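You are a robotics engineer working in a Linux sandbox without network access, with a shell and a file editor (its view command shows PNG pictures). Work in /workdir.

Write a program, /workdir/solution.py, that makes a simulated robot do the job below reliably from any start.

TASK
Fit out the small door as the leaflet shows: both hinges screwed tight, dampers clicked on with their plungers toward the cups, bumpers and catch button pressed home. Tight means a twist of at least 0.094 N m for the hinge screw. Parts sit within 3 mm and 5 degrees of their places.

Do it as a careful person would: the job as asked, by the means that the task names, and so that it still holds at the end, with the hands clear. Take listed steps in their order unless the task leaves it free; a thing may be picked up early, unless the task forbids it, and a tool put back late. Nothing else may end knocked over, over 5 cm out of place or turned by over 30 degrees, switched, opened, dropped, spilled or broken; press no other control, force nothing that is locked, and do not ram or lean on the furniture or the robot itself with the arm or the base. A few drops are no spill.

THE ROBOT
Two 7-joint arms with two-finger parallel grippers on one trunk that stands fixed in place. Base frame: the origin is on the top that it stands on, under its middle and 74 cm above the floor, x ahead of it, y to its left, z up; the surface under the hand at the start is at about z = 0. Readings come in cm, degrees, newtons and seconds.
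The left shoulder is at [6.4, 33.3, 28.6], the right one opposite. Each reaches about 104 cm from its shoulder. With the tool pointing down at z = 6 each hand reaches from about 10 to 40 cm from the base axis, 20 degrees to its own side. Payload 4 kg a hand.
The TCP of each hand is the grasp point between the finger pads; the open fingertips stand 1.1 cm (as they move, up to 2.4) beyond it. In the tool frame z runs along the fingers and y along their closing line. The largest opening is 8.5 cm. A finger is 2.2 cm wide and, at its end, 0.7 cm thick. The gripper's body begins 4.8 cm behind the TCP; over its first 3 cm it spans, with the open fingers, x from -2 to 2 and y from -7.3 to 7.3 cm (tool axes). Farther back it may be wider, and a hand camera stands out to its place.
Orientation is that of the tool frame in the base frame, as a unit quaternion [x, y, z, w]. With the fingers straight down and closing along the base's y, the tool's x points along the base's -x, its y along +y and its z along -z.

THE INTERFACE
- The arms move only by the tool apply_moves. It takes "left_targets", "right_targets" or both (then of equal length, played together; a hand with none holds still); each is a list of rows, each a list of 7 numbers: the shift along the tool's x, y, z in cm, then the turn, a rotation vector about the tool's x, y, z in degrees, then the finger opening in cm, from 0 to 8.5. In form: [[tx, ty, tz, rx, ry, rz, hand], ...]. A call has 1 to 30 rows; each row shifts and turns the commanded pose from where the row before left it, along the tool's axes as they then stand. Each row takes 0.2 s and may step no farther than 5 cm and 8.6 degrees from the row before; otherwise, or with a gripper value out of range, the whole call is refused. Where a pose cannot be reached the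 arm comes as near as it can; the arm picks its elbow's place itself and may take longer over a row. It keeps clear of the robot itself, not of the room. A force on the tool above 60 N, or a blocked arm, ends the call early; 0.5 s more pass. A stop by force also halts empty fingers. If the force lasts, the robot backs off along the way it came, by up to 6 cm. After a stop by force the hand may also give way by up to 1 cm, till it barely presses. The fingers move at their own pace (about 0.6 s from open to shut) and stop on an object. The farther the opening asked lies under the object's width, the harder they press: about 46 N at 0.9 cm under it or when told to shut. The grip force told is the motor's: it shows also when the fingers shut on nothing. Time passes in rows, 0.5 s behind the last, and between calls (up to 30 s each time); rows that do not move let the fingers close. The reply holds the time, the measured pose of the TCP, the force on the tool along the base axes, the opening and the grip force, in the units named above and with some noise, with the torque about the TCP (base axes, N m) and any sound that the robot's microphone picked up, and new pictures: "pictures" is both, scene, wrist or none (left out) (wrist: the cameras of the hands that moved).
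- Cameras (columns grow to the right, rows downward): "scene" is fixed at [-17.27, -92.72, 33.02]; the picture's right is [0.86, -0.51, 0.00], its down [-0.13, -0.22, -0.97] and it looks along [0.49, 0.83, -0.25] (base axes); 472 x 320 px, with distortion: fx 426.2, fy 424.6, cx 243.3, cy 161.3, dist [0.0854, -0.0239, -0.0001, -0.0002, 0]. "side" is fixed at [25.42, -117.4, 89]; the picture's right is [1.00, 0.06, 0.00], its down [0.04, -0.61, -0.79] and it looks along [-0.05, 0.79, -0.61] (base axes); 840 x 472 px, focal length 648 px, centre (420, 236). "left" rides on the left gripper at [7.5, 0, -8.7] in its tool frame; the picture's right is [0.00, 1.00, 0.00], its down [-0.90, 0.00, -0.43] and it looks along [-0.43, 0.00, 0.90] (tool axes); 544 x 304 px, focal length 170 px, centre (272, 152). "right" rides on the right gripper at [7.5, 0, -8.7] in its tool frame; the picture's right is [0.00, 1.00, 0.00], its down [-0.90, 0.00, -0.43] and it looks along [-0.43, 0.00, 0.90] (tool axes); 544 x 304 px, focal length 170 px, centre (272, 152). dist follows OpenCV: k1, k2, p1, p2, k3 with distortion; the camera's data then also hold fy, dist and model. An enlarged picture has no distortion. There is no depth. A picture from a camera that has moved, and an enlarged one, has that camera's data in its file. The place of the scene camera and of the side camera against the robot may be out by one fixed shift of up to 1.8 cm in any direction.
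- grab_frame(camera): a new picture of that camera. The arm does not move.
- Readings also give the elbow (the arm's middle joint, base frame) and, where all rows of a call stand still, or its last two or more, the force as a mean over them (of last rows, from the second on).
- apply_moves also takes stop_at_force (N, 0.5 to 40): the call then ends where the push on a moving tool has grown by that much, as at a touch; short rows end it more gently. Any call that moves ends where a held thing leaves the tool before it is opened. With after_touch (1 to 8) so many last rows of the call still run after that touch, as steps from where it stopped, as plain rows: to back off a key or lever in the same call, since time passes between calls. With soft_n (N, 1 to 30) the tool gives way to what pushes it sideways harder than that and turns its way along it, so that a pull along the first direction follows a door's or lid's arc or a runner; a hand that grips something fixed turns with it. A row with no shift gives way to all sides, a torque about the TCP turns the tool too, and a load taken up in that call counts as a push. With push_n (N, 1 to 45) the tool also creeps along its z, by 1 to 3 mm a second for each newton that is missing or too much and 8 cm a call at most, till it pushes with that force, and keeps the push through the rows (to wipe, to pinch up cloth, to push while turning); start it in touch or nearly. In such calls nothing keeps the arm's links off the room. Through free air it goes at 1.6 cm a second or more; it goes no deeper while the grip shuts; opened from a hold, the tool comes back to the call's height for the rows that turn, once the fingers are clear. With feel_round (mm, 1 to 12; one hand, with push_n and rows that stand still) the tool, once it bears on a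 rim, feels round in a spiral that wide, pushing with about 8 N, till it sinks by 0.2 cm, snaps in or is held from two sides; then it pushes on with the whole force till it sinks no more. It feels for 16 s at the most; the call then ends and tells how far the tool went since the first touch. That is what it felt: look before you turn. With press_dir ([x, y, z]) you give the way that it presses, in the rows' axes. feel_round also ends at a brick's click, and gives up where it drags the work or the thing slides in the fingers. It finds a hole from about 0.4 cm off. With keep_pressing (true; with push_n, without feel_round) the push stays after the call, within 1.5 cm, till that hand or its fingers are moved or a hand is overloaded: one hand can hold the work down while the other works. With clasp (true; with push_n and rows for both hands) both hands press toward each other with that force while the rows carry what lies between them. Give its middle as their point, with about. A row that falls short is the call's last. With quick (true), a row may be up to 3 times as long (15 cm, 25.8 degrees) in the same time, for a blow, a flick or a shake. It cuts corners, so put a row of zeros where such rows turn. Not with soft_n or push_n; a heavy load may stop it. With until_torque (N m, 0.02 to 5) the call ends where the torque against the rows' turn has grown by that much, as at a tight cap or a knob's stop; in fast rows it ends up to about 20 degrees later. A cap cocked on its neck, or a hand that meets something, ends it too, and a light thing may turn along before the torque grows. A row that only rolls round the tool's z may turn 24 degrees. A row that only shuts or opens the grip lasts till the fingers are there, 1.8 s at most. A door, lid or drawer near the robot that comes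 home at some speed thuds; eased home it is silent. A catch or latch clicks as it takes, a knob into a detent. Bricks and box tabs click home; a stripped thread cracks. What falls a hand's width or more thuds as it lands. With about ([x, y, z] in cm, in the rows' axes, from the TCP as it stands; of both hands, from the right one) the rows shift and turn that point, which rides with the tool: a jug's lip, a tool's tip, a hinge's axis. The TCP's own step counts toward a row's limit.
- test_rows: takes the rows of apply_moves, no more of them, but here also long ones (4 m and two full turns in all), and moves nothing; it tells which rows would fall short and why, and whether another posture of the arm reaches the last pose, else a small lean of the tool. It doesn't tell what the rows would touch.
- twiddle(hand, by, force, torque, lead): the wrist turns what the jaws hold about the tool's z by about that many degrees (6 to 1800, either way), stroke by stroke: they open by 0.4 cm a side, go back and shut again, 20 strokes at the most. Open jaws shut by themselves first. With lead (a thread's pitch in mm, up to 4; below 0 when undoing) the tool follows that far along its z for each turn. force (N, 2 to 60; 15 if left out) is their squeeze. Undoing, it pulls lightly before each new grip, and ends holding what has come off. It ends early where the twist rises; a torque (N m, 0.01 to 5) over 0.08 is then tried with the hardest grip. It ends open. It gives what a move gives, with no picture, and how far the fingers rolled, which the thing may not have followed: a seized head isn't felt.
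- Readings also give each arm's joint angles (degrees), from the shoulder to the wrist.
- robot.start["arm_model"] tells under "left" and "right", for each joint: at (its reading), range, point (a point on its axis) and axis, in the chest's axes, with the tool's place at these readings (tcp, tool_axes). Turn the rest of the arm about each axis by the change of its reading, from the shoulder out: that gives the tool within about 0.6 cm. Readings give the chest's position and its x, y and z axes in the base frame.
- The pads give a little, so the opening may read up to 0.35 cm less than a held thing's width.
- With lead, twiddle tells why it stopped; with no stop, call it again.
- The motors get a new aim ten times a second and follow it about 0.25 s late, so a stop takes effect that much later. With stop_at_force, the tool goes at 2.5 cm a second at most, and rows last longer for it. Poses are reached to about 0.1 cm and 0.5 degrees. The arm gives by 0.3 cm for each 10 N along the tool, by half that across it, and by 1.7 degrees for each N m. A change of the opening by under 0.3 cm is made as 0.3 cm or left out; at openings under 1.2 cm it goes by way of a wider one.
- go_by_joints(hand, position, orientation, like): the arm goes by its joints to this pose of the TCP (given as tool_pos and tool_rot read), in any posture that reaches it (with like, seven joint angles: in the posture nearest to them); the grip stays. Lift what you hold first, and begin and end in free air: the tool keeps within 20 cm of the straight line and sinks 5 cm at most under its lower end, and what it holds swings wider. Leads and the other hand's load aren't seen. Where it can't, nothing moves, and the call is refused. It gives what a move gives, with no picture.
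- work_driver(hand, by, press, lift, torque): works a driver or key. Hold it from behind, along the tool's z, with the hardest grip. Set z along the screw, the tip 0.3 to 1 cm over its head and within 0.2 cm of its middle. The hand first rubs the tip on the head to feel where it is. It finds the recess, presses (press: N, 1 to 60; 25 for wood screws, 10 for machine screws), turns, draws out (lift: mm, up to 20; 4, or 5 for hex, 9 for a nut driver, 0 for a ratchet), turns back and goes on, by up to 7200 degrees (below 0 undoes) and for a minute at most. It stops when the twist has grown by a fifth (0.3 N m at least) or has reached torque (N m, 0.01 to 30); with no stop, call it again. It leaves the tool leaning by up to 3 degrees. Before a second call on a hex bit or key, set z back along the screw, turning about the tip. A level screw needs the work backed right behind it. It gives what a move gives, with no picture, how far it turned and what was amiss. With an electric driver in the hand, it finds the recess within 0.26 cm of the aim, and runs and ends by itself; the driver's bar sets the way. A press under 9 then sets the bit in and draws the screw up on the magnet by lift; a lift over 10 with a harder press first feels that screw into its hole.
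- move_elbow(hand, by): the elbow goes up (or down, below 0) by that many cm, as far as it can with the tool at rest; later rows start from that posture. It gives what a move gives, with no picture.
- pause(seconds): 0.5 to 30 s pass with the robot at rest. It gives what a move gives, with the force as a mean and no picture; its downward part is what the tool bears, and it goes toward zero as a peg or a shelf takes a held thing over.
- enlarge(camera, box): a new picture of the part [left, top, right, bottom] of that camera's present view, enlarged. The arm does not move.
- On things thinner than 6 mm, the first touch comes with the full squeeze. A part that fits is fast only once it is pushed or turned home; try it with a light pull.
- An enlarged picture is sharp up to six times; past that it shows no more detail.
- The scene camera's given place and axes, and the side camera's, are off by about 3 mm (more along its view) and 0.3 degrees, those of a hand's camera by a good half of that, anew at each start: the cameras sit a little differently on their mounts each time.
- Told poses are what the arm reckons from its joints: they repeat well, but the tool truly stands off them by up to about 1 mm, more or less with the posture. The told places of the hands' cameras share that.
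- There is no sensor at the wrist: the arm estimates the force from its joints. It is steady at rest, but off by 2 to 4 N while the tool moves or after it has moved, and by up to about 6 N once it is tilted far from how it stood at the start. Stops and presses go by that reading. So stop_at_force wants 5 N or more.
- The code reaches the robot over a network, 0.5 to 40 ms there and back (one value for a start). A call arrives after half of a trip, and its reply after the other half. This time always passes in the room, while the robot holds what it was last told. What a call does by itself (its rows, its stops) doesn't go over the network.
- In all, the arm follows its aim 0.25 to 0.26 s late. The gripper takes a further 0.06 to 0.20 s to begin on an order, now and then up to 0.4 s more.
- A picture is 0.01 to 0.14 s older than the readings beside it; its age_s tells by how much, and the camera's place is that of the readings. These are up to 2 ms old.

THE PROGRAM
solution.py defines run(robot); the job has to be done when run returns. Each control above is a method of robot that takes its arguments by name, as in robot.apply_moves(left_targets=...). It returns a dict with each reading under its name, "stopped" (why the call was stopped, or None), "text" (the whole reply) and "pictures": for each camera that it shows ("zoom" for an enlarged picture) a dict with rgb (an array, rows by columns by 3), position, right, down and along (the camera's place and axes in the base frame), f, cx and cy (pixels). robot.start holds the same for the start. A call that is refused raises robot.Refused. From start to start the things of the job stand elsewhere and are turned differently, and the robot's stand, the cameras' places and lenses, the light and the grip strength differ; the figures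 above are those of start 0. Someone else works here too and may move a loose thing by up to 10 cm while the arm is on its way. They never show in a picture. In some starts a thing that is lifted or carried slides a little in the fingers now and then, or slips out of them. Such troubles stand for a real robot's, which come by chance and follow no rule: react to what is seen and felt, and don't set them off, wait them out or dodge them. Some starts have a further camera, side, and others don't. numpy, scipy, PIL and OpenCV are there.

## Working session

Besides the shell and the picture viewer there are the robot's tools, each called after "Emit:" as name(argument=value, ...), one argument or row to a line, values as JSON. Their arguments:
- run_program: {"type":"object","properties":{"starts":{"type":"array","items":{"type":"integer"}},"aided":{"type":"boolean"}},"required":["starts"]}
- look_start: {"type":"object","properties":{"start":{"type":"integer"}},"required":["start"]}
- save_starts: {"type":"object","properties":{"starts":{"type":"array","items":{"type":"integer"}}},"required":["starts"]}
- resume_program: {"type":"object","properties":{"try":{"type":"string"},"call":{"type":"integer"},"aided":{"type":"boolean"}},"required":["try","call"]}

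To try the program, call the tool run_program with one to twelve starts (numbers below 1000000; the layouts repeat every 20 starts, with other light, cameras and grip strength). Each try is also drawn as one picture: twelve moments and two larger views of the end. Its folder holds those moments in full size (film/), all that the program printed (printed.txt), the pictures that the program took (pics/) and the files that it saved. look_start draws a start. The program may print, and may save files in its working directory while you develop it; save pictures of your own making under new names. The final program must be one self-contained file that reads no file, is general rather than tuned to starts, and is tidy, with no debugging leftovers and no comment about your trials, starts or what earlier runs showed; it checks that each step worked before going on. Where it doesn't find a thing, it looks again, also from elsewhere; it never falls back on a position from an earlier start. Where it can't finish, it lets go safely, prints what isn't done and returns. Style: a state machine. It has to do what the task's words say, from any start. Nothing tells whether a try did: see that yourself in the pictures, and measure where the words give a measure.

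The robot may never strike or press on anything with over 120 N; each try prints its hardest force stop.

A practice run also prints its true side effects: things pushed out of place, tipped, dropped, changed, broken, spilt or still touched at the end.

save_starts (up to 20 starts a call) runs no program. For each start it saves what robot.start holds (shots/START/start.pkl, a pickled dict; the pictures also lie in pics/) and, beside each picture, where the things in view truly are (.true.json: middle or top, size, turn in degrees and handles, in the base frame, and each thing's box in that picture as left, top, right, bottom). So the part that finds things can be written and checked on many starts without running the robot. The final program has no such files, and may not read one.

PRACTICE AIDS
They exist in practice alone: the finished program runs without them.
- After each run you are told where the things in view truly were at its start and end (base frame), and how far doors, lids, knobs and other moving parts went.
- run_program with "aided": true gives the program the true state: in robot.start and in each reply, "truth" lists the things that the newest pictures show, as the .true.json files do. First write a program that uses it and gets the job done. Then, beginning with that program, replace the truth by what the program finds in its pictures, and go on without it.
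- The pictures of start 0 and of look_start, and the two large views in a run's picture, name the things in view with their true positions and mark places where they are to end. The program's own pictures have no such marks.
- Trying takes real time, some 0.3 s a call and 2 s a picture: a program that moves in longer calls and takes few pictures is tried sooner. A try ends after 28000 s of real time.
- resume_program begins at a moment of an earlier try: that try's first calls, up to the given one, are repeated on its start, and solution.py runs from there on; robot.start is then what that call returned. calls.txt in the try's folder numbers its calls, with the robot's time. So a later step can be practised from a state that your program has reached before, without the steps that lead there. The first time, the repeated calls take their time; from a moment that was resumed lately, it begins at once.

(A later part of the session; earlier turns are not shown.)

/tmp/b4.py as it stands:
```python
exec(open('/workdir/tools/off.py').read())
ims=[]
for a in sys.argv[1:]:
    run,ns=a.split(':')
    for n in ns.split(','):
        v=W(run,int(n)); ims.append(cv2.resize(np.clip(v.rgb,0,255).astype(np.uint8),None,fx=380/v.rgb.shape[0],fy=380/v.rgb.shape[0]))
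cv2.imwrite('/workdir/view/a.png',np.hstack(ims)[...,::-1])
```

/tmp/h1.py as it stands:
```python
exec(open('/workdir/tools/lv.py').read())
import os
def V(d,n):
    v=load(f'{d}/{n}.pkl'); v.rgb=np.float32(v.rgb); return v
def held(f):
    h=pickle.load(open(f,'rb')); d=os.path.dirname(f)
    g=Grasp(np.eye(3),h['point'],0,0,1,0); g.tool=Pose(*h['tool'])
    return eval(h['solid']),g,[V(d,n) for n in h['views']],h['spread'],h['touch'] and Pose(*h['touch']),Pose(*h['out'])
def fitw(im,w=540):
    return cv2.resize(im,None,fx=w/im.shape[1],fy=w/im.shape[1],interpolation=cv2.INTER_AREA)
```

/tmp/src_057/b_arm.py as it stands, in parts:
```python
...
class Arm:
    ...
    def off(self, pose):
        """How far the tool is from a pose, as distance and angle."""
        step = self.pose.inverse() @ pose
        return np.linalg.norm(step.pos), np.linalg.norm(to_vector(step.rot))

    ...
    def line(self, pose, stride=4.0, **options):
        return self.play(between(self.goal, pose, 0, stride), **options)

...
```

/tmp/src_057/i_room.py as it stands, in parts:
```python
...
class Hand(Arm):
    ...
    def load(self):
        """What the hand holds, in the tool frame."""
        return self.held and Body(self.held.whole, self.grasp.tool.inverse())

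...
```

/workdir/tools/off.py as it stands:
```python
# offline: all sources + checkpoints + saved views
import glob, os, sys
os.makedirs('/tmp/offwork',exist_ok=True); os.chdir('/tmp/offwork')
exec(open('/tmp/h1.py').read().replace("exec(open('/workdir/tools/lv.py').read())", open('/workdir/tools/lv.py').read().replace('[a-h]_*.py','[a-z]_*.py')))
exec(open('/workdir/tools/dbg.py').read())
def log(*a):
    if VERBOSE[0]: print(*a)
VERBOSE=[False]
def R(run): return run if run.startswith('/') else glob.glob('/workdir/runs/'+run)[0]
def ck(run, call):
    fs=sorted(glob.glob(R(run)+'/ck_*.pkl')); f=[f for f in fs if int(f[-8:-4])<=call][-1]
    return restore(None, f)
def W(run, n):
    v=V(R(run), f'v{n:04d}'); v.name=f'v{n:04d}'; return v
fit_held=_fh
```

```bash
cd /workdir; tools/lq 057_start3002 1060 1530 | cut -c1-900 | head -60; grep -n "screw" runs/057_start3002/*.txt -l
```

```text
1066 = identify_small ([ 4.12 -68.02 0. ] . (screw)) -> screw180@[ 4.02 -68.13 0.27]y180.0
1066 STATE PICK screw 2
1066 > pick (right screw180@[ 4.02 -68.13 0.27]y180.0 Pw0.5c0.0) lean [-19. 23. 0.] yaw 40 spare [2.]
1071 = refit (screw180@[ 4.02 -68.13 0.27]y180.0 v1071 .) -> 0.56
fNone 1079 grip right 0.0 [-2.5 0.9 -0.5]
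1080 TROUBLE the screw did not come between the fingers
1080 STATE SEEK screw 2
none4.05,-68.09 none28.59,-35.8 1141 = identify_small ([ 36.97 -71.94 0. ] . (screw)) -> bumper67@[ 37.09 -73.45 0.66]y178.2t67.0
none34.54,-67.94 1157 = identify_small ([ 36.45 -73.43 0. ] . (screw)) -> bumper67@[ 37.46 -74.54 0.66]y161.6t67.0
1165 = identify_small ([ 32.72 -29.41 0. ] . (screw)) -> bumper90@[ 32.65 -28.66 0.6 ]y-84.4t90.0
1173 = identify_small ([ 28.87 -27.58 2.2 ] . (screw)) -> bumper0@[ 28.81 -27.54 2.68]y0.0
none-9.59,1.9 none35.99,-13.9 none19.92,-10.05 none5.97,1.9 none36.05,-13.71 none-1.47,1.9 none-1.5,1.9 none23.28,-14.37 none3.4,1.9 none0.85,1.9 none-6.81,1.9 none-7.37,1.9 none32.36,-15.38 none23.08,-14.3 none35.78,-15.76 none-3.93,1.9 none11.,1.9 none11.31,1.9 none9.15,1.9 none10.04,1.9 none8.82,1.9 none12.8,1.9 1520 TROUBLE not found: screw
1520 STATE PICK screw 2
1520 > pick (left screw80@[ 16.93 -26.69 0.48]y14.8t80.0 Pw0.5c0.9) lean [ 0. 0. -0.] yaw -165 spare [0.54]
1525 = refit (screw80@[ 16.93 -26.69 0.48]y14.8t80.0 v1525 .) -> 0.82
runs/057_start3002/log.txt
runs/057_start3002/printed.txt
```

```bash
cd /workdir; tools/lq 057_start3002 150 1066 | cut -c1-600 | grep -v "refit\|fit_offered\|STATE PICK\|STATE SEEK\|grip " | head -70; ls runs/057_start3002 | grep -v "^ck_\|^v[0-9]" ; python3 - <<'E'
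import json,glob
f=glob.glob('/workdir/shots/2/*.true.json')+glob.glob('/workdir/shots/2/pics/*.true.json')
print(f)
E
```

```text
156 = identify_small ([ 23. -42.85 0. ] . (screw screw)) -> screw80@[ 23.42 -42.7 0.48]y-156.4t80.0
164 = identify_small ([ 17.54 -26.73 0. ] . (screw)) -> screw80@[ 17.16 -26.85 0.48]y15.3t80.0
164 > pick (left hinge@[45.73 35.69 2.38]y-178.3t3.2 Fw1.5c0.0) lean [-0. -3. 0.] yaw -178 spare [2.]
181 STATE FIT hinge 1
f-0.01 203 = held (v0203) shift [0.08 0.02 0.01] turn [-0.05 0.86 0.02] score 0.45
fNone 223 = fit_seated_hinge (v0223 [21.36 8.7 2.15]y173.6 ()) -> ([21.29 8.78 2.15]y173.6 0.33)
223 > pick (left hinge@[45.95 27.28 2.42]y-178.5t3.3 Fw1.5c0.0) lean [ 0. -3. 0.] yaw -179 spare [2.]
237 STATE FIT hinge 2
f-0.01 259 = held (v0259) shift [ 0.06 -0.01 0.01] turn [-0.34 0.83 0.56] score 0.43
f1.01 f1.04 f-0.01 298 = fit_seated_hinge (v0298 [19.38 -8.14 2.15]y173.6 ()) -> ([19.33 -7.96 2.15]y172.6 0.36)
298 > pick (left screw80@[ 17.16 -26.85 0.48]y15.3t80.0 Pw0.5c0.9) lean [ 0. 0. -0.] yaw -165 spare [0.33]
315 stopped apply_moves stopped in row 3 (left hand): the held thing left the tool; the commanded pose is now the measured one
315 TROUBLE the screw slipped out of the fingers
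326 = identify_small ([ 18.89 -26.24 0. ] . (screw)) -> screw80@[ 16.93 -26.69 0.48]y14.8t80.0
326 > pick (right screw80@[ 23.42 -42.7 0.48]y-156.4t80.0 Mw0.9c0.3) lean [-8. 18. 0.] yaw 24 spare [1.03]
343 STATE SET_DOWN screw 1
370 = identify_small ([31.61 -0.97 1.9 ] . (screw)) -> screw80@[32.2 -0.91 2.38]y173.4t80.0
370 > pick (right screw80@[32.2 -0.91 2.38]y173.4t80.0 Pw0.5c-0.1) lean [-0. 0. 0.] yaw 173 spare [2.]
390 STATE PASS_OVER screw 1
391 stopped apply_moves stopped in row 1 (right hand): the held thing left the tool; the commanded pose is now the measured one
391 HELD left [25.95 56.03 33.06] -> [25.95 56.03 33.06] at [25.92 55.96 33.11] [0.09 0.29] stopped in row 1 (right hand): the held thing left the tool; the comman
400 TROUBLE the screw slipped out of the fingers
none1.61,1.9 424 = identify_small ([33.48 -2.17 1.9 ] . (screw)) -> screw80@[33.73 -2.54 2.38]y148.1t80.0
424 > pick (right screw80@[33.73 -2.54 2.38]y148.1t80.0 Pw0.5c-0.1) lean [-0. -0. 0.] yaw 148 spare [2.]
445 STATE PASS_OVER screw 1
474 STATE FIT screw 1
481 = fit_seated_hinge (v0481 [21.21 8.84 2.15]y173.6 ) -> ([21.32 8.99 2.15]y172.8 0.26)
f0.25 494 = held (v0494) shift [0.05 0.01 0.25] turn [-0.55 -0.06 0.02] score 0.54
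f-0.01 511 tugged False from [21.6 11.33 5.44] e [ 5.09 -2.96 13. ] F [ 1.1 -1. 2.5] -> lag 3 dF 0.8
515 tugged True from [21.47 11.43 5.36] e [3.57 0.94 5. ] F [0.8 0.4 3.1] -> lag 22 dF 6.7
518 > pick (right screw80@[ 24.25 -38.03 0.48]y-101.5t80.0 Mw0.9c0.5) lean [ 59. -12. 0.] yaw -102 spare [0.45]
538 STATE SET_DOWN screw 2
565 = identify_small ([32.94 -1.31 1.9 ] . (screw)) -> screw80@[32.3 -0.66 2.38]y-42.1t80.0
565 > pick (right screw80@[32.3 -0.66 2.38]y-42.1t80.0 Pw0.5c-0.1) lean [ 0. 0. -0.] yaw -42 spare [2.]
584 STATE PASS_OVER screw 2
608 STATE FIT screw 2
615 = fit_seated_hinge (v0615 [21.32 8.99 2.15]y172.8 ) -> ([21.09 9.06 2.15]y174.7 0.40)
fNone 628 TROUBLE the screw does not stand out of the fingers
none6.34,1.9 none11.09,1.9 none11.1,1.9 none-1.14,1.9 none20.05,-10.21 none-1.39,1.9 none0.26,1.9 none36.19,-13.64 none21.24,-14.56 none19.82,-10.53 none26.92,-15.21 none7.27,1.9 none36.03,-13.82 none1.89,36.17 none30.47,-35.29 none28.94,-35.5 none30.32,-32.52 none21.64,-35.63 none21.23,-34. none34.36,-68.05 none36.78,-80.34 none34.56,-68.08 none37.41,-81.61 1066 = identify_small ([ 4.12 -68.02 0. ] . (screw)) -> screw180@[ 4.02 -68.13 0.27]y180.0
1066 > pick (right screw180@[ 4.02 -68.13 0.27]y180.0 Pw0.5c0.0) lean [-19. 23. 0.] yaw 40 spare [2.]
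calls.txt
ck.txt
film
film.png
held0203.pkl
held0259.pkl
held0494.pkl
held1581.pkl
held1766.pkl
held1919.pkl
held2774.pkl
held3250.pkl
held3310.pkl
held3692.pkl
held3763.pkl
held3878.pkl
held4000.pkl
log.txt
pics
printed.txt
solution.py
['/workdir/shots/2/pics/000_side.true.json', '/workdir/shots/2/pics/000_scene.true.json', '/workdir/shots/2/pics/000_right.true.json', '/workdir/shots/2/pics/000_left.true.json']
```

```bash
cd /workdir; W=220 tools/lg 057_start3002 608 640 | head -40; grep -n "identify_small" runs/057_start3002/log.txt | awk -F'[][ ]' '{print}' | sed -n 14,24p | cut -c1-160; ls runs/057_start3002/film | head -20; tail -30 runs/057_start3002/printed.txt | cut -c1-200
```

```text
[608 773s] STATE FIT screw 2
[615 780s] = fit_seated_hinge (v0615 [21.32 8.99 2.15]y172.8t0.0 ) -> ([21.09 9.06 2.15]y174.7t0.0 0.40)
[628 791s] feel left [24.36 6.34 5.2 ] -> None | (-3,-2,-0;0) (-2,-3,3;-0) (0,-4,4;-0) (-1,-2,-3;-1) (-2,-0,-1;-0)
[628 791s] TROUBLE the screw does not stand out of the fingers
[628 791s] STATE SEEK screw 2
[636 796s] = identify_small ((v0632 v0636) [24.34 6.34 1.9 ] . (screw)) -> None
[636 796s] STATE FIND screw 2
123:[649 807s]  = identify_small ((v0645 v0649) [38.6  11.09  1.9 ] . (screw)) -> None
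124:[663 821s]  = identify_small ((v0659 v0663) [38.81 11.1   1.9 ] . (screw)) -> None
125:[671 829s]  = identify_small ((v0667 v0671) [37.44 -1.14  1.9 ] . (screw)) -> None
126:[693 858s]  = identify_small ((v0689 v0693) [ 20.05 -10.21   1.9 ] . (screw)) -> None
127:[704 873s]  = identify_small ((v0699 v0704) [37.41 -1.39  1.9 ] . (screw)) -> None
128:[729 909s]  = identify_small ((v0725 v0729) [35.49  0.26  1.9 ] . (screw)) -> None
129:[740 925s]  = identify_small ((v0736 v0740) [ 36.19 -13.64   1.9 ] . (screw)) -> None
130:[766 974s]  = identify_small ((v0762 v0766) [ 21.24 -14.56   1.9 ] . (screw)) -> None
131:[774 981s]  = identify_small ((v0770 v0774) [ 19.82 -10.53   1.9 ] . (screw)) -> None
132:[782 988s]  = identify_small ((v0778 v0782) [ 26.92 -15.21   1.9 ] . (screw)) -> None
133:[794 1007s]  = identify_small ((v0790 v0794) [18.04  7.27  1.9 ] . (screw)) -> None
00_0s.png
01_106s.png
02_222s.png
03_531s.png
04_900s.png
05_1238s.png
06_1688s.png
07_2302s.png
08_2994s.png
09_3676s.png
10_4297s.png
11_4783s.png
pick: the screw slipped out of the fingers
pass over: the screw slipped out of the fingers
fit: the screw does not stand out of the fingers
pick: the screw did not come between the fingers
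find: not found: screw
pick: the screw did not come between the fingers
drive: the screw is not to be felt in its hole
pick: the screw is not where it was
pick: the screw did not come between the fingers
pick: the screw did not come between the fingers
pick: the screw did not come between the fingers
pass over: the screw slipped out of the fingers
return driver: the screwdriver does not go in
fit: the damper slipped out of the fingers
pass over: the damper slipped out of the fingers
pick: the fingers can't get down to the damper
pick: the fingers can't get down to the damper
pick: the fingers can't get down to the damper
pick: the damper did not come between the fingers
pass over: the hands find no place to meet
pass over: the hands find no place to meet
fit: the damper slipped out of the fingers
pick: the bumper is not where it was
fit: the catch button slipped out of the fingers
fit: the catch button slipped out of the fingers
Not done: catch button 1
```

```bash
cd /workdir; python3 /tmp/b4.py 057_start3002:615,632,636,1071; ls runs/057_start3002/pics | head -3; ls runs/057_start3002/pics | wc -l; ls runs/057_start3002/ | grep -c "^v"
```

```text
000_left.json
000_left.png
000_right.json
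1248
972
```

View /workdir/view/a.png

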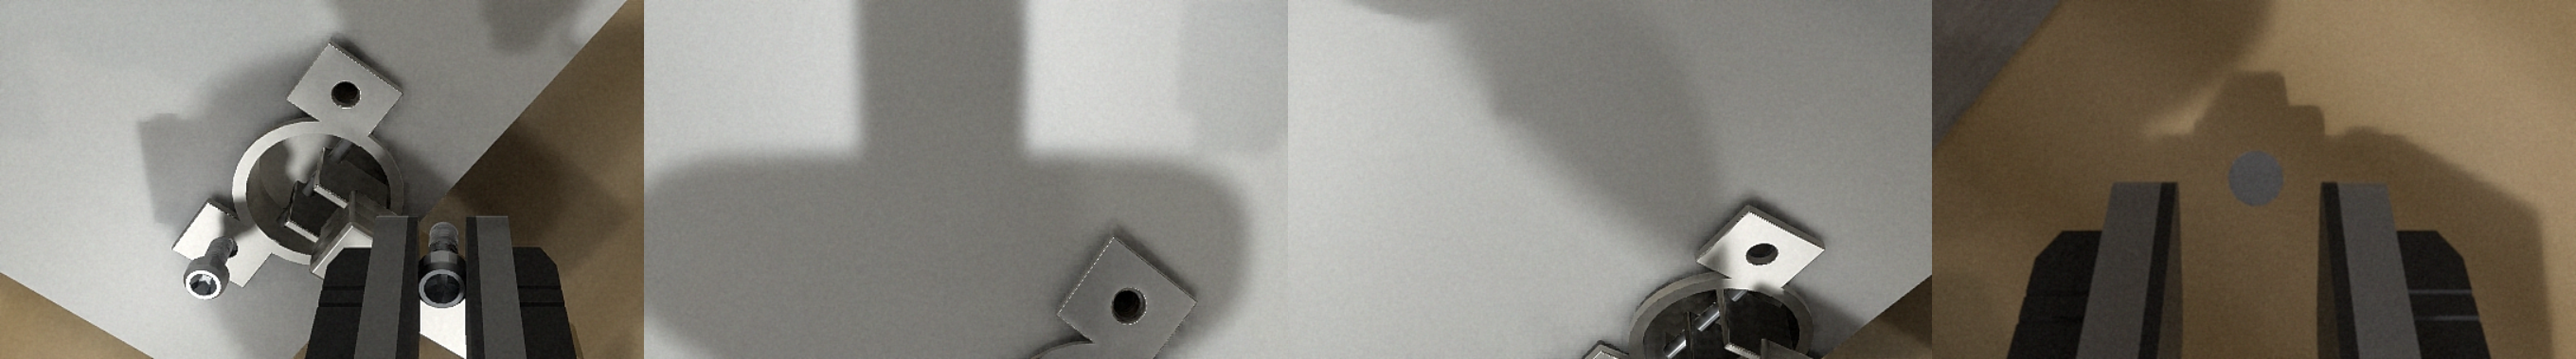

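```bash
cd /workdir; sed -n 616,630p runs/057_start3002/calls.txt | cut -c1-200; tools/lq 057_start3002 1520 3090 | cut -c1-330 | grep -v "refit\|fit_offered\|STATE PICK\|STATE SEEK\|grip \|find_bit\|tap_driver\|fit_seated" | head -70
```

```text
616 781.2 s test_rows
617 782.1 s apply_moves
618 783.5 s apply_moves
619 784.2 s apply_moves
620 784.9 s apply_moves
621 785.7 s apply_moves
622 786.4 s apply_moves
623 787.1 s apply_moves
624 787.9 s apply_moves
625 788.6 s apply_moves
626 789.3 s apply_moves
627 790.1 s apply_moves
628 790.8 s apply_moves
629 790.9 s test_rows
630 792.1 s apply_moves
1520 TROUBLE not found: screw
1520 > pick (left screw80@[ 16.93 -26.69 0.48]y14.8t80.0 Pw0.5c0.9) lean [ 0. 0. -0.] yaw -165 spare [0.54]
1537 STATE PASS_OVER screw 2
1560 STATE FIT screw 2
f0.25 1581 = held (v1581) shift [-0.14 0.02 0.25] turn [ 0.97 -0.16 -0. ] score 0.38
f0.18 f-0.10 1609 tugged False from [20.99 6.49 5.34] e [ 0.63 1.81 12. ] F [0.3 0.2 3.4] -> lag -8 dF -1.6
1613 tugged False from [20.94 6.47 5.34] e [-16.92 -3.59 12. ] F [-4.5 -2.8 3.9] -> lag 1 dF -1.6
1617 tugged True from [20.97 6.49 5.33] e [11.17 5.22 11. ] F [1.7 0.9 3.1] -> lag 22 dF 5.8
1620 > pick (left screw80@[ 19.27 -30.58 0.48]y84.0t80.0 Mw1.8c2.1) lean [ 0. -0. 0.] yaw 180 spare [0.29]
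1640 STATE SET_DOWN screw 3
1662 = identify_small ([32.42 -0.03 1.9 ] . (screw screw)) -> screw80@[32.27 -0.75 2.38]y84.6t80.0
1672 = identify_small ([ 28.81 -27.54 2.2 ] . (screw)) -> bumper0@[ 28.88 -27.55 2.68]y0.1
1680 = identify_small ([ 32.72 -29.35 0. ] . (screw)) -> bumper90@[ 32.65 -28.7 0.6 ]y-84.4t90.0
1688 = identify_small ([ 36.85 -74.34 0. ] . (screw)) -> bumper67@[ 36.59 -76.01 0.66]y12.3t67.0
1705 = identify_small ([20.14 5.76 1.9 ] . (screw)) -> screw80@[20.29 5.19 2.38]y110.6t80.0
1705 > pick (left screw80@[32.27 -0.75 2.38]y84.6t80.0 Pw0.5c-0.1) lean [ 0. -0. 0.] yaw 85 spare [2.]
1722 STATE PASS_OVER screw 3
1745 STATE FIT screw 3
f0.22 1766 = held (v1766) shift [-0.12 0.02 0.22] turn [1.63 0.94 0. ] score 0.42
f-0.08 1782 tugged True from [19.71 -5.59 5.31] e [ 6.86 -2.7 11. ] F [-2.1 -0.7 3.6] -> lag 23 dF 6.4
1785 > pick (left screw80@[20.29 5.19 2.38]y110.6t80.0 Mw0.9c3.7) lean [-10. 3. 0.] yaw 75 spare [0.27]
1806 STATE SET_DOWN screw 4
1828 = identify_small ([32.03 -0.27 1.9 ] . (screw)) -> screw80@[32.27 -0.67 2.38]y118.8t80.0
1828 > pick (left screw80@[32.27 -0.67 2.38]y118.8t80.0 Pw0.5c-0.1) lean [ 0. -0. 0.] yaw 119 spare [2.]
1846 TROUBLE the screw did not come between the fingers
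1854 = identify_small ([31.89 -0.08 1.9 ] . (screw)) -> screw80@[33.18 -0.56 2.38]y132.4t80.0
1854 > pick (right screw80@[33.18 -0.56 2.38]y132.4t80.0 Pw0.5c-0.1) lean [ 0. 0. -0.] yaw 132 spare [2.]
1874 STATE PASS_OVER screw 4
1900 STATE FIT screw 4
f0.33 1919 = held (v1919) shift [0. 0.01 0.33] turn [-0.5 -0.25 0. ] score 0.66
f-0.17 1937 tugged True from [ 18.86 -10.56 5.33] e [-7.13 -0.42 10. ] F [-3.1 1. 0.5] -> lag 23 dF 3.6
1940 STATE TAKE_DRIVER screw 1
1940 > pick (right screwdriver@[ 42. -26.2 22.6]y-175.1 Fw4.2c0.0) lean [ 0. -0. 0.] yaw -85 spare [2.]
1958 STATE DRIVE screw 1
1980 = fit_standing (. [21.19 11.34 3.35]y174.3 v1980) -> ([21.24 11.28 3.35]y174.2 0.22)
fNone 1989 stopped work_driver the twist has grown
1992 STATE DRIVE screw 2
2014 = fit_standing (. [20.75 6.53 3.35]y174.3 v2014) -> ([20.94 6.54 3.35]y174.3 0.06)
fNone 2029 TROUBLE the screw is not to be felt in its hole
2029 STATE RETURN_DRIVER screw 2
2056 = fit_standing (. [20.64 6.53 3.35]y174.3 v2056) -> ([20.59 6.4 3.35]y174.4 0.13)
2056 = dropped_in (screw 2) -> False
none6.54,1.9 2077 = identify_small ([ 37.22 -75.88 0. ] . (screw)) -> screw80@[ 38.44 -77.1 0.48]y-179.5t80.0
2077 > pick (right screw80@[ 38.44 -77.1 0.48]y-179.5t80.0 Pw0.5c-0.1) lean [ 0. -0. 0.] yaw -180 spare [2.]
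2082 TROUBLE the screw is not where it was
none38.05,-76.35 2105 = identify_small ([ 34.59 -68.05 0. ] . (screw)) -> screw180@[ 34.5 -68.18 0.27]y-180.0
2105 > pick (right screw180@[ 34.5 -68.18 0.27]y-180.0 Pw0.5c0.0) lean [-26. -15. 0.] yaw 120 spare [2.]
2118 TROUBLE the screw did not come between the fingers
2127 = identify_small ([ 34.49 -68.1 0. ] . (screw)) -> screw180@[ 34.44 -68.11 0.27]y180.0
2127 > pick (right screw180@[ 34.44 -68.11 0.27]y180.0 Pw0.5c0.0) lean [-10. -28. 0.] yaw 160 spare [2.]
2145 TROUBLE the screw did not come between the fingers
2154 = identify_small ([ 34.45 -68.07 0. ] . (screw)) -> screw180@[ 34.47 -68.12 0.27]y179.9
2154 > pick (right screw180@[ 34.47 -68.12 0.27]y179.9 Pw0.5c0.0) lean [-30. 5. 0.] yaw 80 spare [2.]
2169 TROUBLE the screw did not come between the fingers
none34.54,-68.12 none34.49,-67.9 none21.7,-35.72 none24.58,-34.73 none25.35,-35.87 none36.08,-14.03 none42.06,-16.93 none35.83,-16.14 none39.32,-15.25 none36.26,-14.05 none33.86,-16.2 none15.67,-12.44 none34.91,-16.05 none20.04,-10.42 none-1.47,1.9 none15.77,-11.41 none-2.73,1.9 none19.99,-10.69 none-5.58,1.9 none-6.95,1.9 none3
2624 > pick (left screw80@[54.32 56.36 0.48]y39.9t80.0 Pw0.5c0.9) lean [-0. -0. 0.] yaw -140 spare [2.]
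2641 STATE PASS_OVER screw 2
2646 stopped apply_moves stopped in row 24 (left hand): the held thing left the tool; the commanded pose is now the measured one
2646 HELD left [55.66 57.63 4.45] -> [33.8 6.47 10.46] at [46.78 36.76 9.69] [32.96 46.26] stopped in row 24 (left hand): the held thing left the tool; the comman
2646 TROUBLE the screw slipped out of the fingers
none36.76,2.2 2674 = identify_small ([47.89 41.83 0. ] . (screw)) -> screw80@[48.21 42.14 0.48]y-131.6t80.0
2674 > pick (left screw80@[48.21 42.14 0.48]y-131.6t80.0 Mw0.9c0.5) lean [-0. -0. 0.] yaw 48 spare [0.69]
2691 STATE SET_DOWN screw 2
2712 = identify_small ([31.45 -1.46 1.9 ] . (screw)) -> screw80@[31.9 -0.86 2.38]y-130.2t80.0
2712 > pick (right screw80@[31.9 -0.86 2.38]y-130.2t80.0 Pw0.5c-0.1) lean [-0. 0. 0.] yaw -130 spare [2.]
2730 STATE PASS_OVER screw 2
2753 STATE FIT screw 2
f0.19 2774 = held (v2774) shift [0.1 0.01 0.19] turn [-1.14 0.89 -0.01] score 0.61
f-0.06 2791 tugged True from [20.6 6.5 5.33] e [ 3.58 -0.21 13. ] F [ 0.4 -1.1 -0.9] -> lag 23 dF 7.7
2794 STATE TAKE_DRIVER screw 2
```

```bash
cd /workdir; python3 - <<'E'
import cv2,numpy as np,glob
ims=[]
for r in ('3002','3004'):
    fs=sorted(glob.glob(f'runs/057_start{r}/film/*.png')); print(r,[f.split('/')[-1] for f in fs])
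    ims.append(cv2.imread(fs[0]))
print([i.shape for i in ims])
cv2.imwrite('view/a.png',np.hstack(ims))
E
grep -n "FAINT\b.*=\|CLEAR.*=" src/[a-h]_*.py | head -3; python3 - <<'E'
import json
for n in (2,4):
    d=json.load(open(f'/workdir/shots/{n}/pics/000_scene.true.json'))
    d=d if isinstance(d,list) else d.get('things',d)
    print([(t.get('name'),t.get('middle') or t.get('top')) for t in d])
E
```

```text
3002 ['00_0s.png', '01_106s.png', '02_222s.png', '03_531s.png', '04_900s.png', '05_1238s.png', '06_1688s.png', '07_2302s.png', '08_2994s.png', '09_3676s.png', '10_4297s.png', '11_4783s.png']
3004 ['00_0s.png', '01_104s.png', '02_222s.png', '03_432s.png', '04_814s.png', '05_1110s.png', '06_1682s.png', '07_2298s.png', '08_2981s.png', '09_3490s.png', '10_4094s.png', '11_4656s.png']
[(400, 640, 3), (400, 640, 3)]
src/f_fit.py:109:CLEAR, FAINT = 0.26, 0.09      # the clarity from which on a large and a small shape are taken to be there
[('small door', None), ('soft-close hinge', None), ('soft-close hinge', None), ('clip-on damper', None), ('clip-on damper', None), ('hinge screw', None), ('hinge screw', None), ('hinge screw', None), ('hinge screw', None), ('push-in bumper', None), ('push-in bumper', None), ('catch button', None), ('electric cross screwdriver', None), ('cross screwdriver', None), ('way bar (green end pushed in: it drives in; red: o', None), ('electric cross screwdriver shaft', None)]
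[('small door', None), ('soft-close hinge', None), ('soft-close hinge', None), ('clip-on damper', None), ('clip-on damper', None), ('hinge screw', None), ('hinge screw', None), ('hinge screw', None), ('hinge screw', None), ('push-in bumper', None), ('push-in bumper', None), ('catch button', None), ('electric cross screwdriver', None), ('cross screwdriver', None), ('way bar (green end pushed in: it drives in; red: o', None), ('door leaflet', None)]
```

View /workdir/view/a.png

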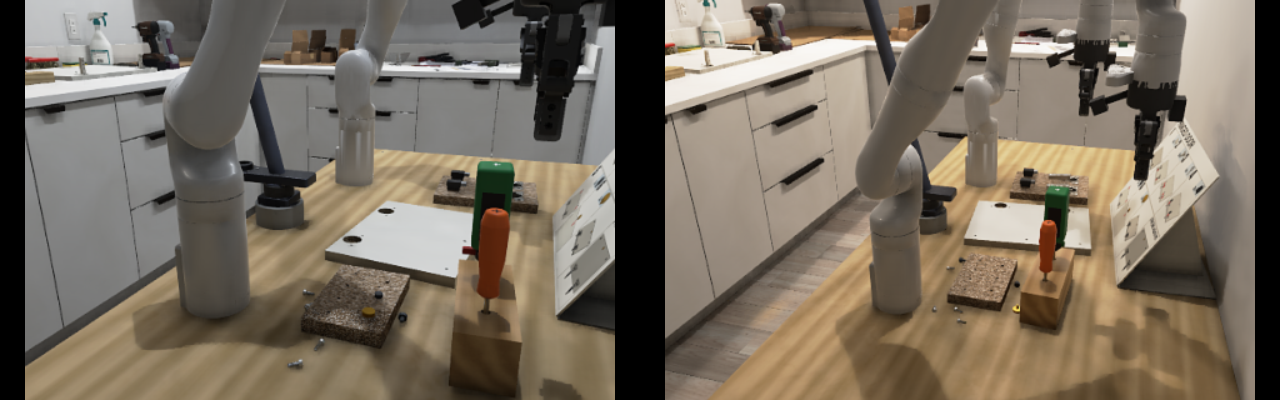

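```bash
cd /workdir; grep -n "HELD" runs/057_start3004/log.txt | cut -c1-220 | head; cat > /tmp/w1.py <<'E'
exec(open('/workdir/tools/off.py').read())
import pickle
ims=[]
for n in (2,4,7,11,14,19):
    st=pickle.load(open(f'/workdir/shots/{n}/start.pkl','rb'))
    p=st['pictures'].get('side') or st['pictures']['scene']
    R_=np.array([p['right'],p['down'],p['along']]); 
    xs,ys=np.meshgrid(np.arange(-30,100,0.4),np.arange(100,-110,-0.4))
    P=np.stack([xs,ys,0*xs],-1)-np.array(p['position']); c=P@R_.T
    u=(p['f']*c[...,0]/c[...,2]+p['cx']).astype(np.float32); v=(p['f']*c[...,1]/c[...,2]+p['cy']).astype(np.float32)
    im=cv2.remap(np.array(p['rgb']).astype(np.uint8),u,v,cv2.INTER_LINEAR)
    for x in (0,60,70): cv2.line(im,(int((x+30)/.4),0),(int((x+30)/.4),999),(255,0,0),1)
    for y in (-70,0,70): cv2.line(im,(0,int((100-y)/.4)),(999,int((100-y)/.4)),(0,0,255),1)
    ims.append(im); print(n,'side' in st['pictures'])
cv2.imwrite('/workdir/view/b.png',np.hstack(ims)[...,::-1])
E
python3 /tmp/w1.py; python3 /tmp/b4.py 057_start3002:1137,1141,2101,2105
```

```text
80:[477 616s]   HELD left [34.56  3.44  4.34] -> [34.56  3.44  4.34] at [34.66  3.36  4.77] [0.45 0.44] stopped in row 1 (left hand): the held thing left the tool; the commanded pose is now the measured one [ 37.1  37.  
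143:[733 872s]   HELD left [ 19.79 -33.78   4.45] -> [32.77  6.66 10.95] at [29.74 -3.02 22.43] [15.32 29.85] stopped in row 21 (left hand): the held thing left the tool; the commanded pose is now the measured one [ 12.6
264:[1719 2104s]   HELD right [ 44.37 -58.36  26.23] -> [ 63.45 -57.74  12.66] at [ 61.92 -57.84  13.41] [1.7  3.97] None [ -29.    47.3   -9.6   67.8    7.5   61.8 -101.7] [-38.6   7.3  11.1]
266:[1720 2105s]   HELD right [ 61.92 -57.84  13.41] -> [ 63.45 -57.74  12.66] at [ 61.17 -57.53  14.16] [2.73 2.6 ] stopped in row 1 (right hand): the arm was blocked (hand on something outside); the commanded pose is n
269:[1722 2107s]   HELD right [ 61.17 -57.53  14.16] -> [ 26. -56.  33.] at [ 26.55 -56.16  34.25] [1.37 1.67] None [-71.6   1.7 -24.7  98.4   1.9  81.3   1.6] [ 2.5 -1.6 -1. ]
371:[2493 3043s]   HELD right [ 50.19 -52.31  26.24] -> [ 63.51 -57.62  12.66] at [ 61.36 -56.76  14.76] [3.13 0.28] stopped in row 5 (right hand): the force on the tool passed its limit at 60 N (the readings are from af
439:[3033 3775s]   HELD right [34.44  1.71  4.37] -> [34.44  1.71  4.37] at [34.48  1.74  4.79] [0.42 0.36] stopped in row 1 (right hand): the held thing left the tool; the commanded pose is now the measured one [ 48.4  
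2 True
4 True
7 True
11 True
14 True
19 True
```

View /workdir/view/b.png

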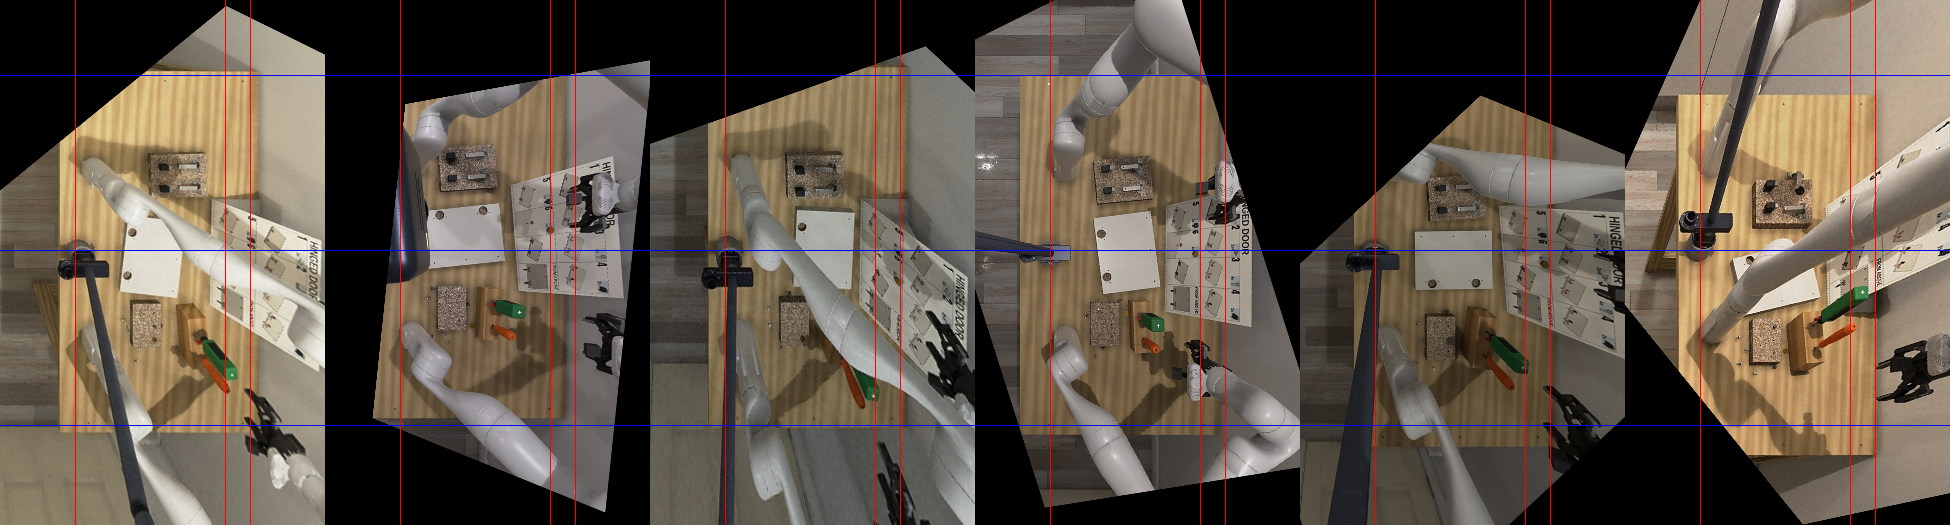

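View /workdir/view/a.png

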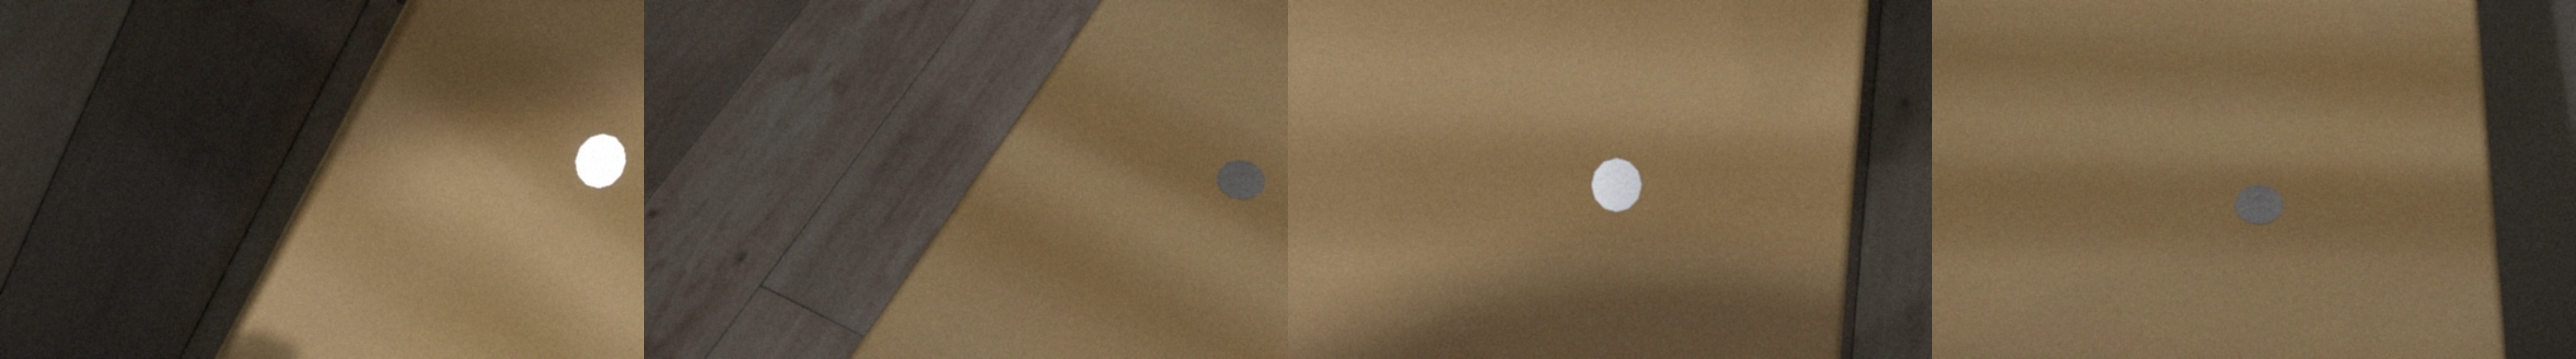

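```bash
cd /workdir; grep -n "LEAFLET_ZONE =" -A3 src/*.py | cut -c1-200; grep -h "identify_small.*-> [a-z ]*180@" runs/0[45]*/log.txt | sed 's/.*-> //; s/@.*//' | sort | uniq -c; grep "identify_small.*-> screw180@" runs/0[345]*/log.txt | cut -c1-170; cat src/h_things.py | sed -n 1,140p
```

```text
src/c_shapes.py:133:LEAFLET_ZONE = Solid([((-0.5, 8.0), span(26.0), (-2.0, 33.0))], step=100.0)
src/c_shapes.py-134-
src/c_shapes.py-135-# The screwdrivers: the origin is on top of the handle; the electric one's bar lies along x.
src/c_shapes.py-136-DRIVER_TOP, DRIVER_LENGTH = 22.6, 22.0
      2 bumper180
     63 catch button180
     11 screw180
runs/034_start66/log.txt:[817 972s]  = identify_small ((v0813 v0817) [34.4  -8.56  1.9 ] .) -> screw180@[34.65 -8.59  2.17]y179.9t0.0
runs/034_start66/log.txt:[857 1029s]  = identify_small ((v0853 v0857) [33.49  1.26  1.9 ] .) -> screw180@[33.37  1.26  2.17]y-180.0t0.0
runs/037_start91/log.txt:[509 686s]  = identify_small ((v0502 v0509) [33.31  1.06  1.9 ] .) -> screw180@[33.19  1.05  2.17]y-180.0t0.0
runs/037_start91/log.txt:[543 727s]  = identify_small ((v0538 v0543) [33.31  1.06  1.9 ] .) -> screw180@[33.24  1.05  2.17]y-179.9t0.0
runs/037_start91/log.txt:[577 765s]  = identify_small ((v0572 v0577) [33.31  1.06  1.9 ] .) -> screw180@[33.31  1.1   2.17]y-180.0t0.0
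runs/037_start91/log.txt:[610 803s]  = identify_small ((v0606 v0610) [33.31  1.06  1.9 ] .) -> screw180@[33.26  1.07  2.17]y180.0t0.0
runs/037_start91/log.txt:[649 860s]  = identify_small ((v0643 v0649) [33.31  1.06  1.9 ] .) -> screw180@[33.46  0.94  2.17]y-179.9t0.0
runs/037_start91/log.txt:[692 920s]  = identify_small ((v0687 v0692) [33.31  1.06  1.9 ] .) -> screw180@[33.24  1.09  2.17]y-179.9t0.0
runs/037_start91/log.txt:[725 959s]  = identify_small ((v0721 v0725) [33.31  1.06  1.9 ] .) -> screw180@[33.21  1.09  2.17]y-180.0t0.0
runs/037_start91/log.txt:[758 996s]  = identify_small ((v0754 v0758) [33.31  1.06  1.9 ] .) -> screw180@[33.21  1.13  2.17]y-179.9t0.0
runs/037_start91/log.txt:[791 1034s]  = identify_small ((v0787 v0791) [33.31  1.06  1.9 ] .) -> screw180@[33.16  1.09  2.17]y-180.0t0.0
runs/037_start91/log.txt:[824 1071s]  = identify_small ((v0820 v0824) [33.31  1.06  1.9 ] .) -> screw180@[33.21  1.14  2.17]y-180.0t0.0
runs/037_start91/log.txt:[856 1108s]  = identify_small ((v0852 v0856) [33.31  1.06  1.9 ] .) -> screw180@[33.17  1.08  2.17]y-180.0t0.0
runs/037_start91/log.txt:[888 1145s]  = identify_small ((v0884 v0888) [33.31  1.06  1.9 ] .) -> screw180@[33.26  1.18  2.17]y-179.9t0.0
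runs/044_start1005/log.txt:[2314 2628s]  = identify_small ((v2310 v2314) [ 28.23 -18.17   0.  ] . (screw)) -> screw180@[ 28.24 -17.98   0.27]y-180.0t0.0
runs/044_start1005/log.txt:[2322 2640s]  = identify_small ((v2318 v2322) [ 28.24 -17.98   0.  ] . (screw)) -> screw180@[ 28.3  -17.91   0.27]y180.0t0.0
runs/044_start1005/log.txt:[2331 2653s]  = identify_small ((v2326 v2331) [ 28.3  -17.91   0.  ] . (screw)) -> screw180@[ 28.22 -17.89   0.27]y-180.0t0.0
runs/044_start1005/log.txt:[2339 2663s]  = identify_small ((v2335 v2339) [ 28.22 -17.89   0.  ] . (screw)) -> screw180@[ 28.27 -17.89   0.27]y180.0t0.0
runs/044_start1005/log.txt:[2347 2674s]  = identify_small ((v2343 v2347) [ 28.27 -17.89   0.  ] . (screw)) -> screw180@[ 28.22 -17.88   0.27]y180.0t0.0
runs/044_start1019/log.txt:[1078 1317s]  = identify_small ((v1074 v1078) [ 15.97 -22.64   0.  ] . (screw)) -> screw180@[ 15.86 -22.67   0.27]y180.0t0.0
runs/057_start3002/log.txt:[1066 1307s]  = identify_small ((v1062 v1066) [  4.12 -68.02   0.  ] . (screw)) -> screw180@[  4.02 -68.13   0.27]y180.0t0.0
runs/057_start3002/log.txt:[2105 2513s]  = identify_small ((v2101 v2105) [ 34.59 -68.05   0.  ] . (screw)) -> screw180@[ 34.5  -68.18   0.27]y-180.0t0.0
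runs/057_start3002/log.txt:[2127 2536s]  = identify_small ((v2123 v2127) [ 34.49 -68.1    0.  ] . (screw)) -> screw180@[ 34.44 -68.11   0.27]y180.0t0.0
runs/057_start3002/log.txt:[2154 2588s]  = identify_small ((v2150 v2154) [ 34.45 -68.07   0.  ] . (screw)) -> screw180@[ 34.47 -68.12   0.27]y179.9t0.0
runs/057_start3004/log.txt:[1649 2016s]  = identify_small ((v1645 v1649) [ 29.85 -62.94   0.  ] . (screw)) -> screw180@[ 29.61 -63.09   0.27]y-180.0t0.0


# ----------------------------------------------------------------------------- the things to be handled

FIT, PASS, MOVE = range(3)      # a grasp serves to fit a thing, to pass it to the other hand, or only to move it

PITCHES = (0, -10, 10, -20, 20, -30, 30, -40, 40, -50, 50)
OFFSETS = (0.0, -0.45, 0.45, -0.85, 0.85)


class Grasp:
    """A way to hold a thing: the tool's pose in the thing's frame and the width between the pads.
    A point of the thing lies between the pads, x off their middle and depth behind their tips."""

    def __init__(self, rot, point, x, depth, width, slack):
        self.tool = Pose(point - rot @ [x, 0.0, fingertip(width) - depth], rot)
        self.point, self.width, self.opening = np.array(point, float), width, round(width + slack, 2)
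        self.use, self.cost, self.failures = FIT, 0.6 * abs(x), 0

    @property
    def tips(self):
        return self.tool.at(corners(span(PAD), (0.0,), (fingertip(self.width),)))

    def serving(self, use, cost=0.0):
        self.use, self.cost = use, self.cost + cost
        return self


class Loose(Body):
    """A thing that rests on a ground of some height. The hand looks at it from its standoff
    before it takes it, knows it where it fits with its likeness, and frees it by its lift.
    Its play tells how far it may shift and turn between the pads."""

    standoff, likeness, lift = 3.0, 0.45, 2.5

    def __init__(self, name, solid, pose, ground):
        super().__init__(solid, pose)
        self.name, self.whole, self.ground = name, solid, ground

    @property
    def middle(self):
        return self.pose.at(self.solid.middles[0])

    def awkward_grasps(self):
        return ()

    def to_put_down(self, grasp):
        """A copy of it in the posture in which it is to be put down from a grasp."""
        return copy(self)


class Large(Loose):
    """A hinge or a damper, which may lie askew. It is sought within its reach, where its least area shows.
    Each of its handles is a point, the axis along which the fingers close on it, and the width there."""

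    def __init__(self, pose, room):
        super().__init__(type(self).__name__.lower(), self.shape, pose, 0.0)
        self.ground = ground_at(self.middle, room.grounds)

    @classmethod
    def lying(cls, ground, *rots):
        return [Pose((ground - (cls.shape.corners @ rot[2]).min()) * UP, rot) for rot in rots]

    @staticmethod
    def sight(sight, point):
        return sight

    def fit(self, sights, spread):
        """Moves it to where some pictures show it, and tells how clearly they do."""
        guess, middle = self.pose, self.solid.corners.mean(0)

        def place(x):
            rot = rot_z(x[3]) @ guess.rot @ rot_y(x[4]) @ rot_x(x[5])
            return Pose(guess.at(middle) + x[:3] - rot @ middle, rot)

        self.pose, _ = fit(self.solid, place, spread, sights, 0.01)
        return clarity(self.solid, self.pose, sights)

    def refit(self, view, room):
        point = np.r_[self.middle[:2], self.ground]
        return self.fit([self.sight(sight_of(view, point, room, self), point)], (0.5, 0.5, 0.1, 4.0, 1.0, 1.0))

    def awkward_grasps(self):
        """Shallow grasps by any handle, with the fingers hardly opened, for a thing in a tight corner."""
        for (point, axis, width), side in product(self.handles, (-1, 1)):
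            across = side * self.pose.rot[:, axis]
            tilt = self.pose.rot.T @ from_vector(swing(level(heading(across)), across))
            for pitch, roll, depth, slack in product(PITCHES[:9], (0, -12, 12), (-0.1, 0.3), (0.6, 1.2)):
                if abs(across[2]) < 0.7:
                    rot = tilt @ aim(heading(across) - 90.0, pitch) @ rot_x(roll)
                    cost = 3.0 + 0.1 * (abs(roll) + width) - depth - slack
                    yield Grasp(rot, point, 0.0, depth, width, slack).serving(MOVE, cost)


class Hinge(Large):
    shape, reach, least_area, likeness, askew = HINGE, 9.0, 5.0, 0.25, 1.0
    play = 0.7, 0.1, 0.01, 1.0, 8.0, 1.0
    handles = [((along, 0.0, 0.87), 1, 1.5) for along in (3.0, 4.2, 5.4, 6.8)] + [((0.0, 0.0, -0.6), 1, 6.22)]

    @classmethod
    def rests(cls, ground):
        sunk = [Pose((ground + 0.2) * UP, rot_y(3.0))] * (ground > 0.0)
        return cls.lying(ground, rot_y(-4.0), rot_y(16.0)) + sunk

    def grasps(self):
        for yaw, pitch, along, x in product((0, 180), PITCHES[:9], (3.6, 4.6), (0.0, 0.5)):
            yield Grasp(aim(yaw, pitch), (along, 0.0, 0.95), x * np.sign(pitch), 0.6, 1.5, 1.8).serving(FIT, along - 3.6)


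class Damper(Large):
    shape, reach, least_area, likeness, askew = DAMPER, 5.0, 1.0, 0.25, 0.1
    play = 0.6, 0.1, 0.01, 1.0, 8.0, 1.0
    handles = [((along, 0.0, -0.6), 1, 2.2) for along in (-1.4, 0.0, 1.4)]
    handles += [((0.6, 0.0, -0.6), 0, 4.4), ((0.0, 0.0, -1.0), 2, 2.0), ((2.9, 0.0, -0.6), 1, 1.32), ((2.9, 0.0, -0.6), 2, 0.74)]

    @staticmethod
    def sight(sight, point):
        return Sight(sight.view, black(sight.view, point), sight.hiders)

    @classmethod
    def rests(cls, ground):
        on_rail = [Pose((RAIL_TOP + 1.3) * UP)] * (ground == BOARD_TOP)
        return cls.lying(ground, *(rot_x(roll) for roll in (0, 90, 180, 270))) + on_rail

    def grasps(self):
        """The grasps across its sides and, where it has fallen over, across its ends."""
        for yaw, pitch in product((0, 180), PITCHES[:9]):
            yield self.offered(yaw, pitch)
        for yaw, roll in product((90, -90), range(90, 271, 15)):
            yield Grasp(rot_x(roll) @ aim(yaw), (0.6, 0.0, -0.6), 0.0, 0.4, 4.4, 1.2).serving(PASS)

    def offered(self, yaw, pitch):
        """A grasp from above."""
        return Grasp(aim(yaw, pitch), (0.0, 0.0, -0.5), 0.01 * pitch, 0.45, 2.2, 1.2)


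class Driver(Loose):
    """The electric screwdriver. It is held so that its bar does not hide the bit from the camera."""

    standoff, lift = 4.0, 9.5
```

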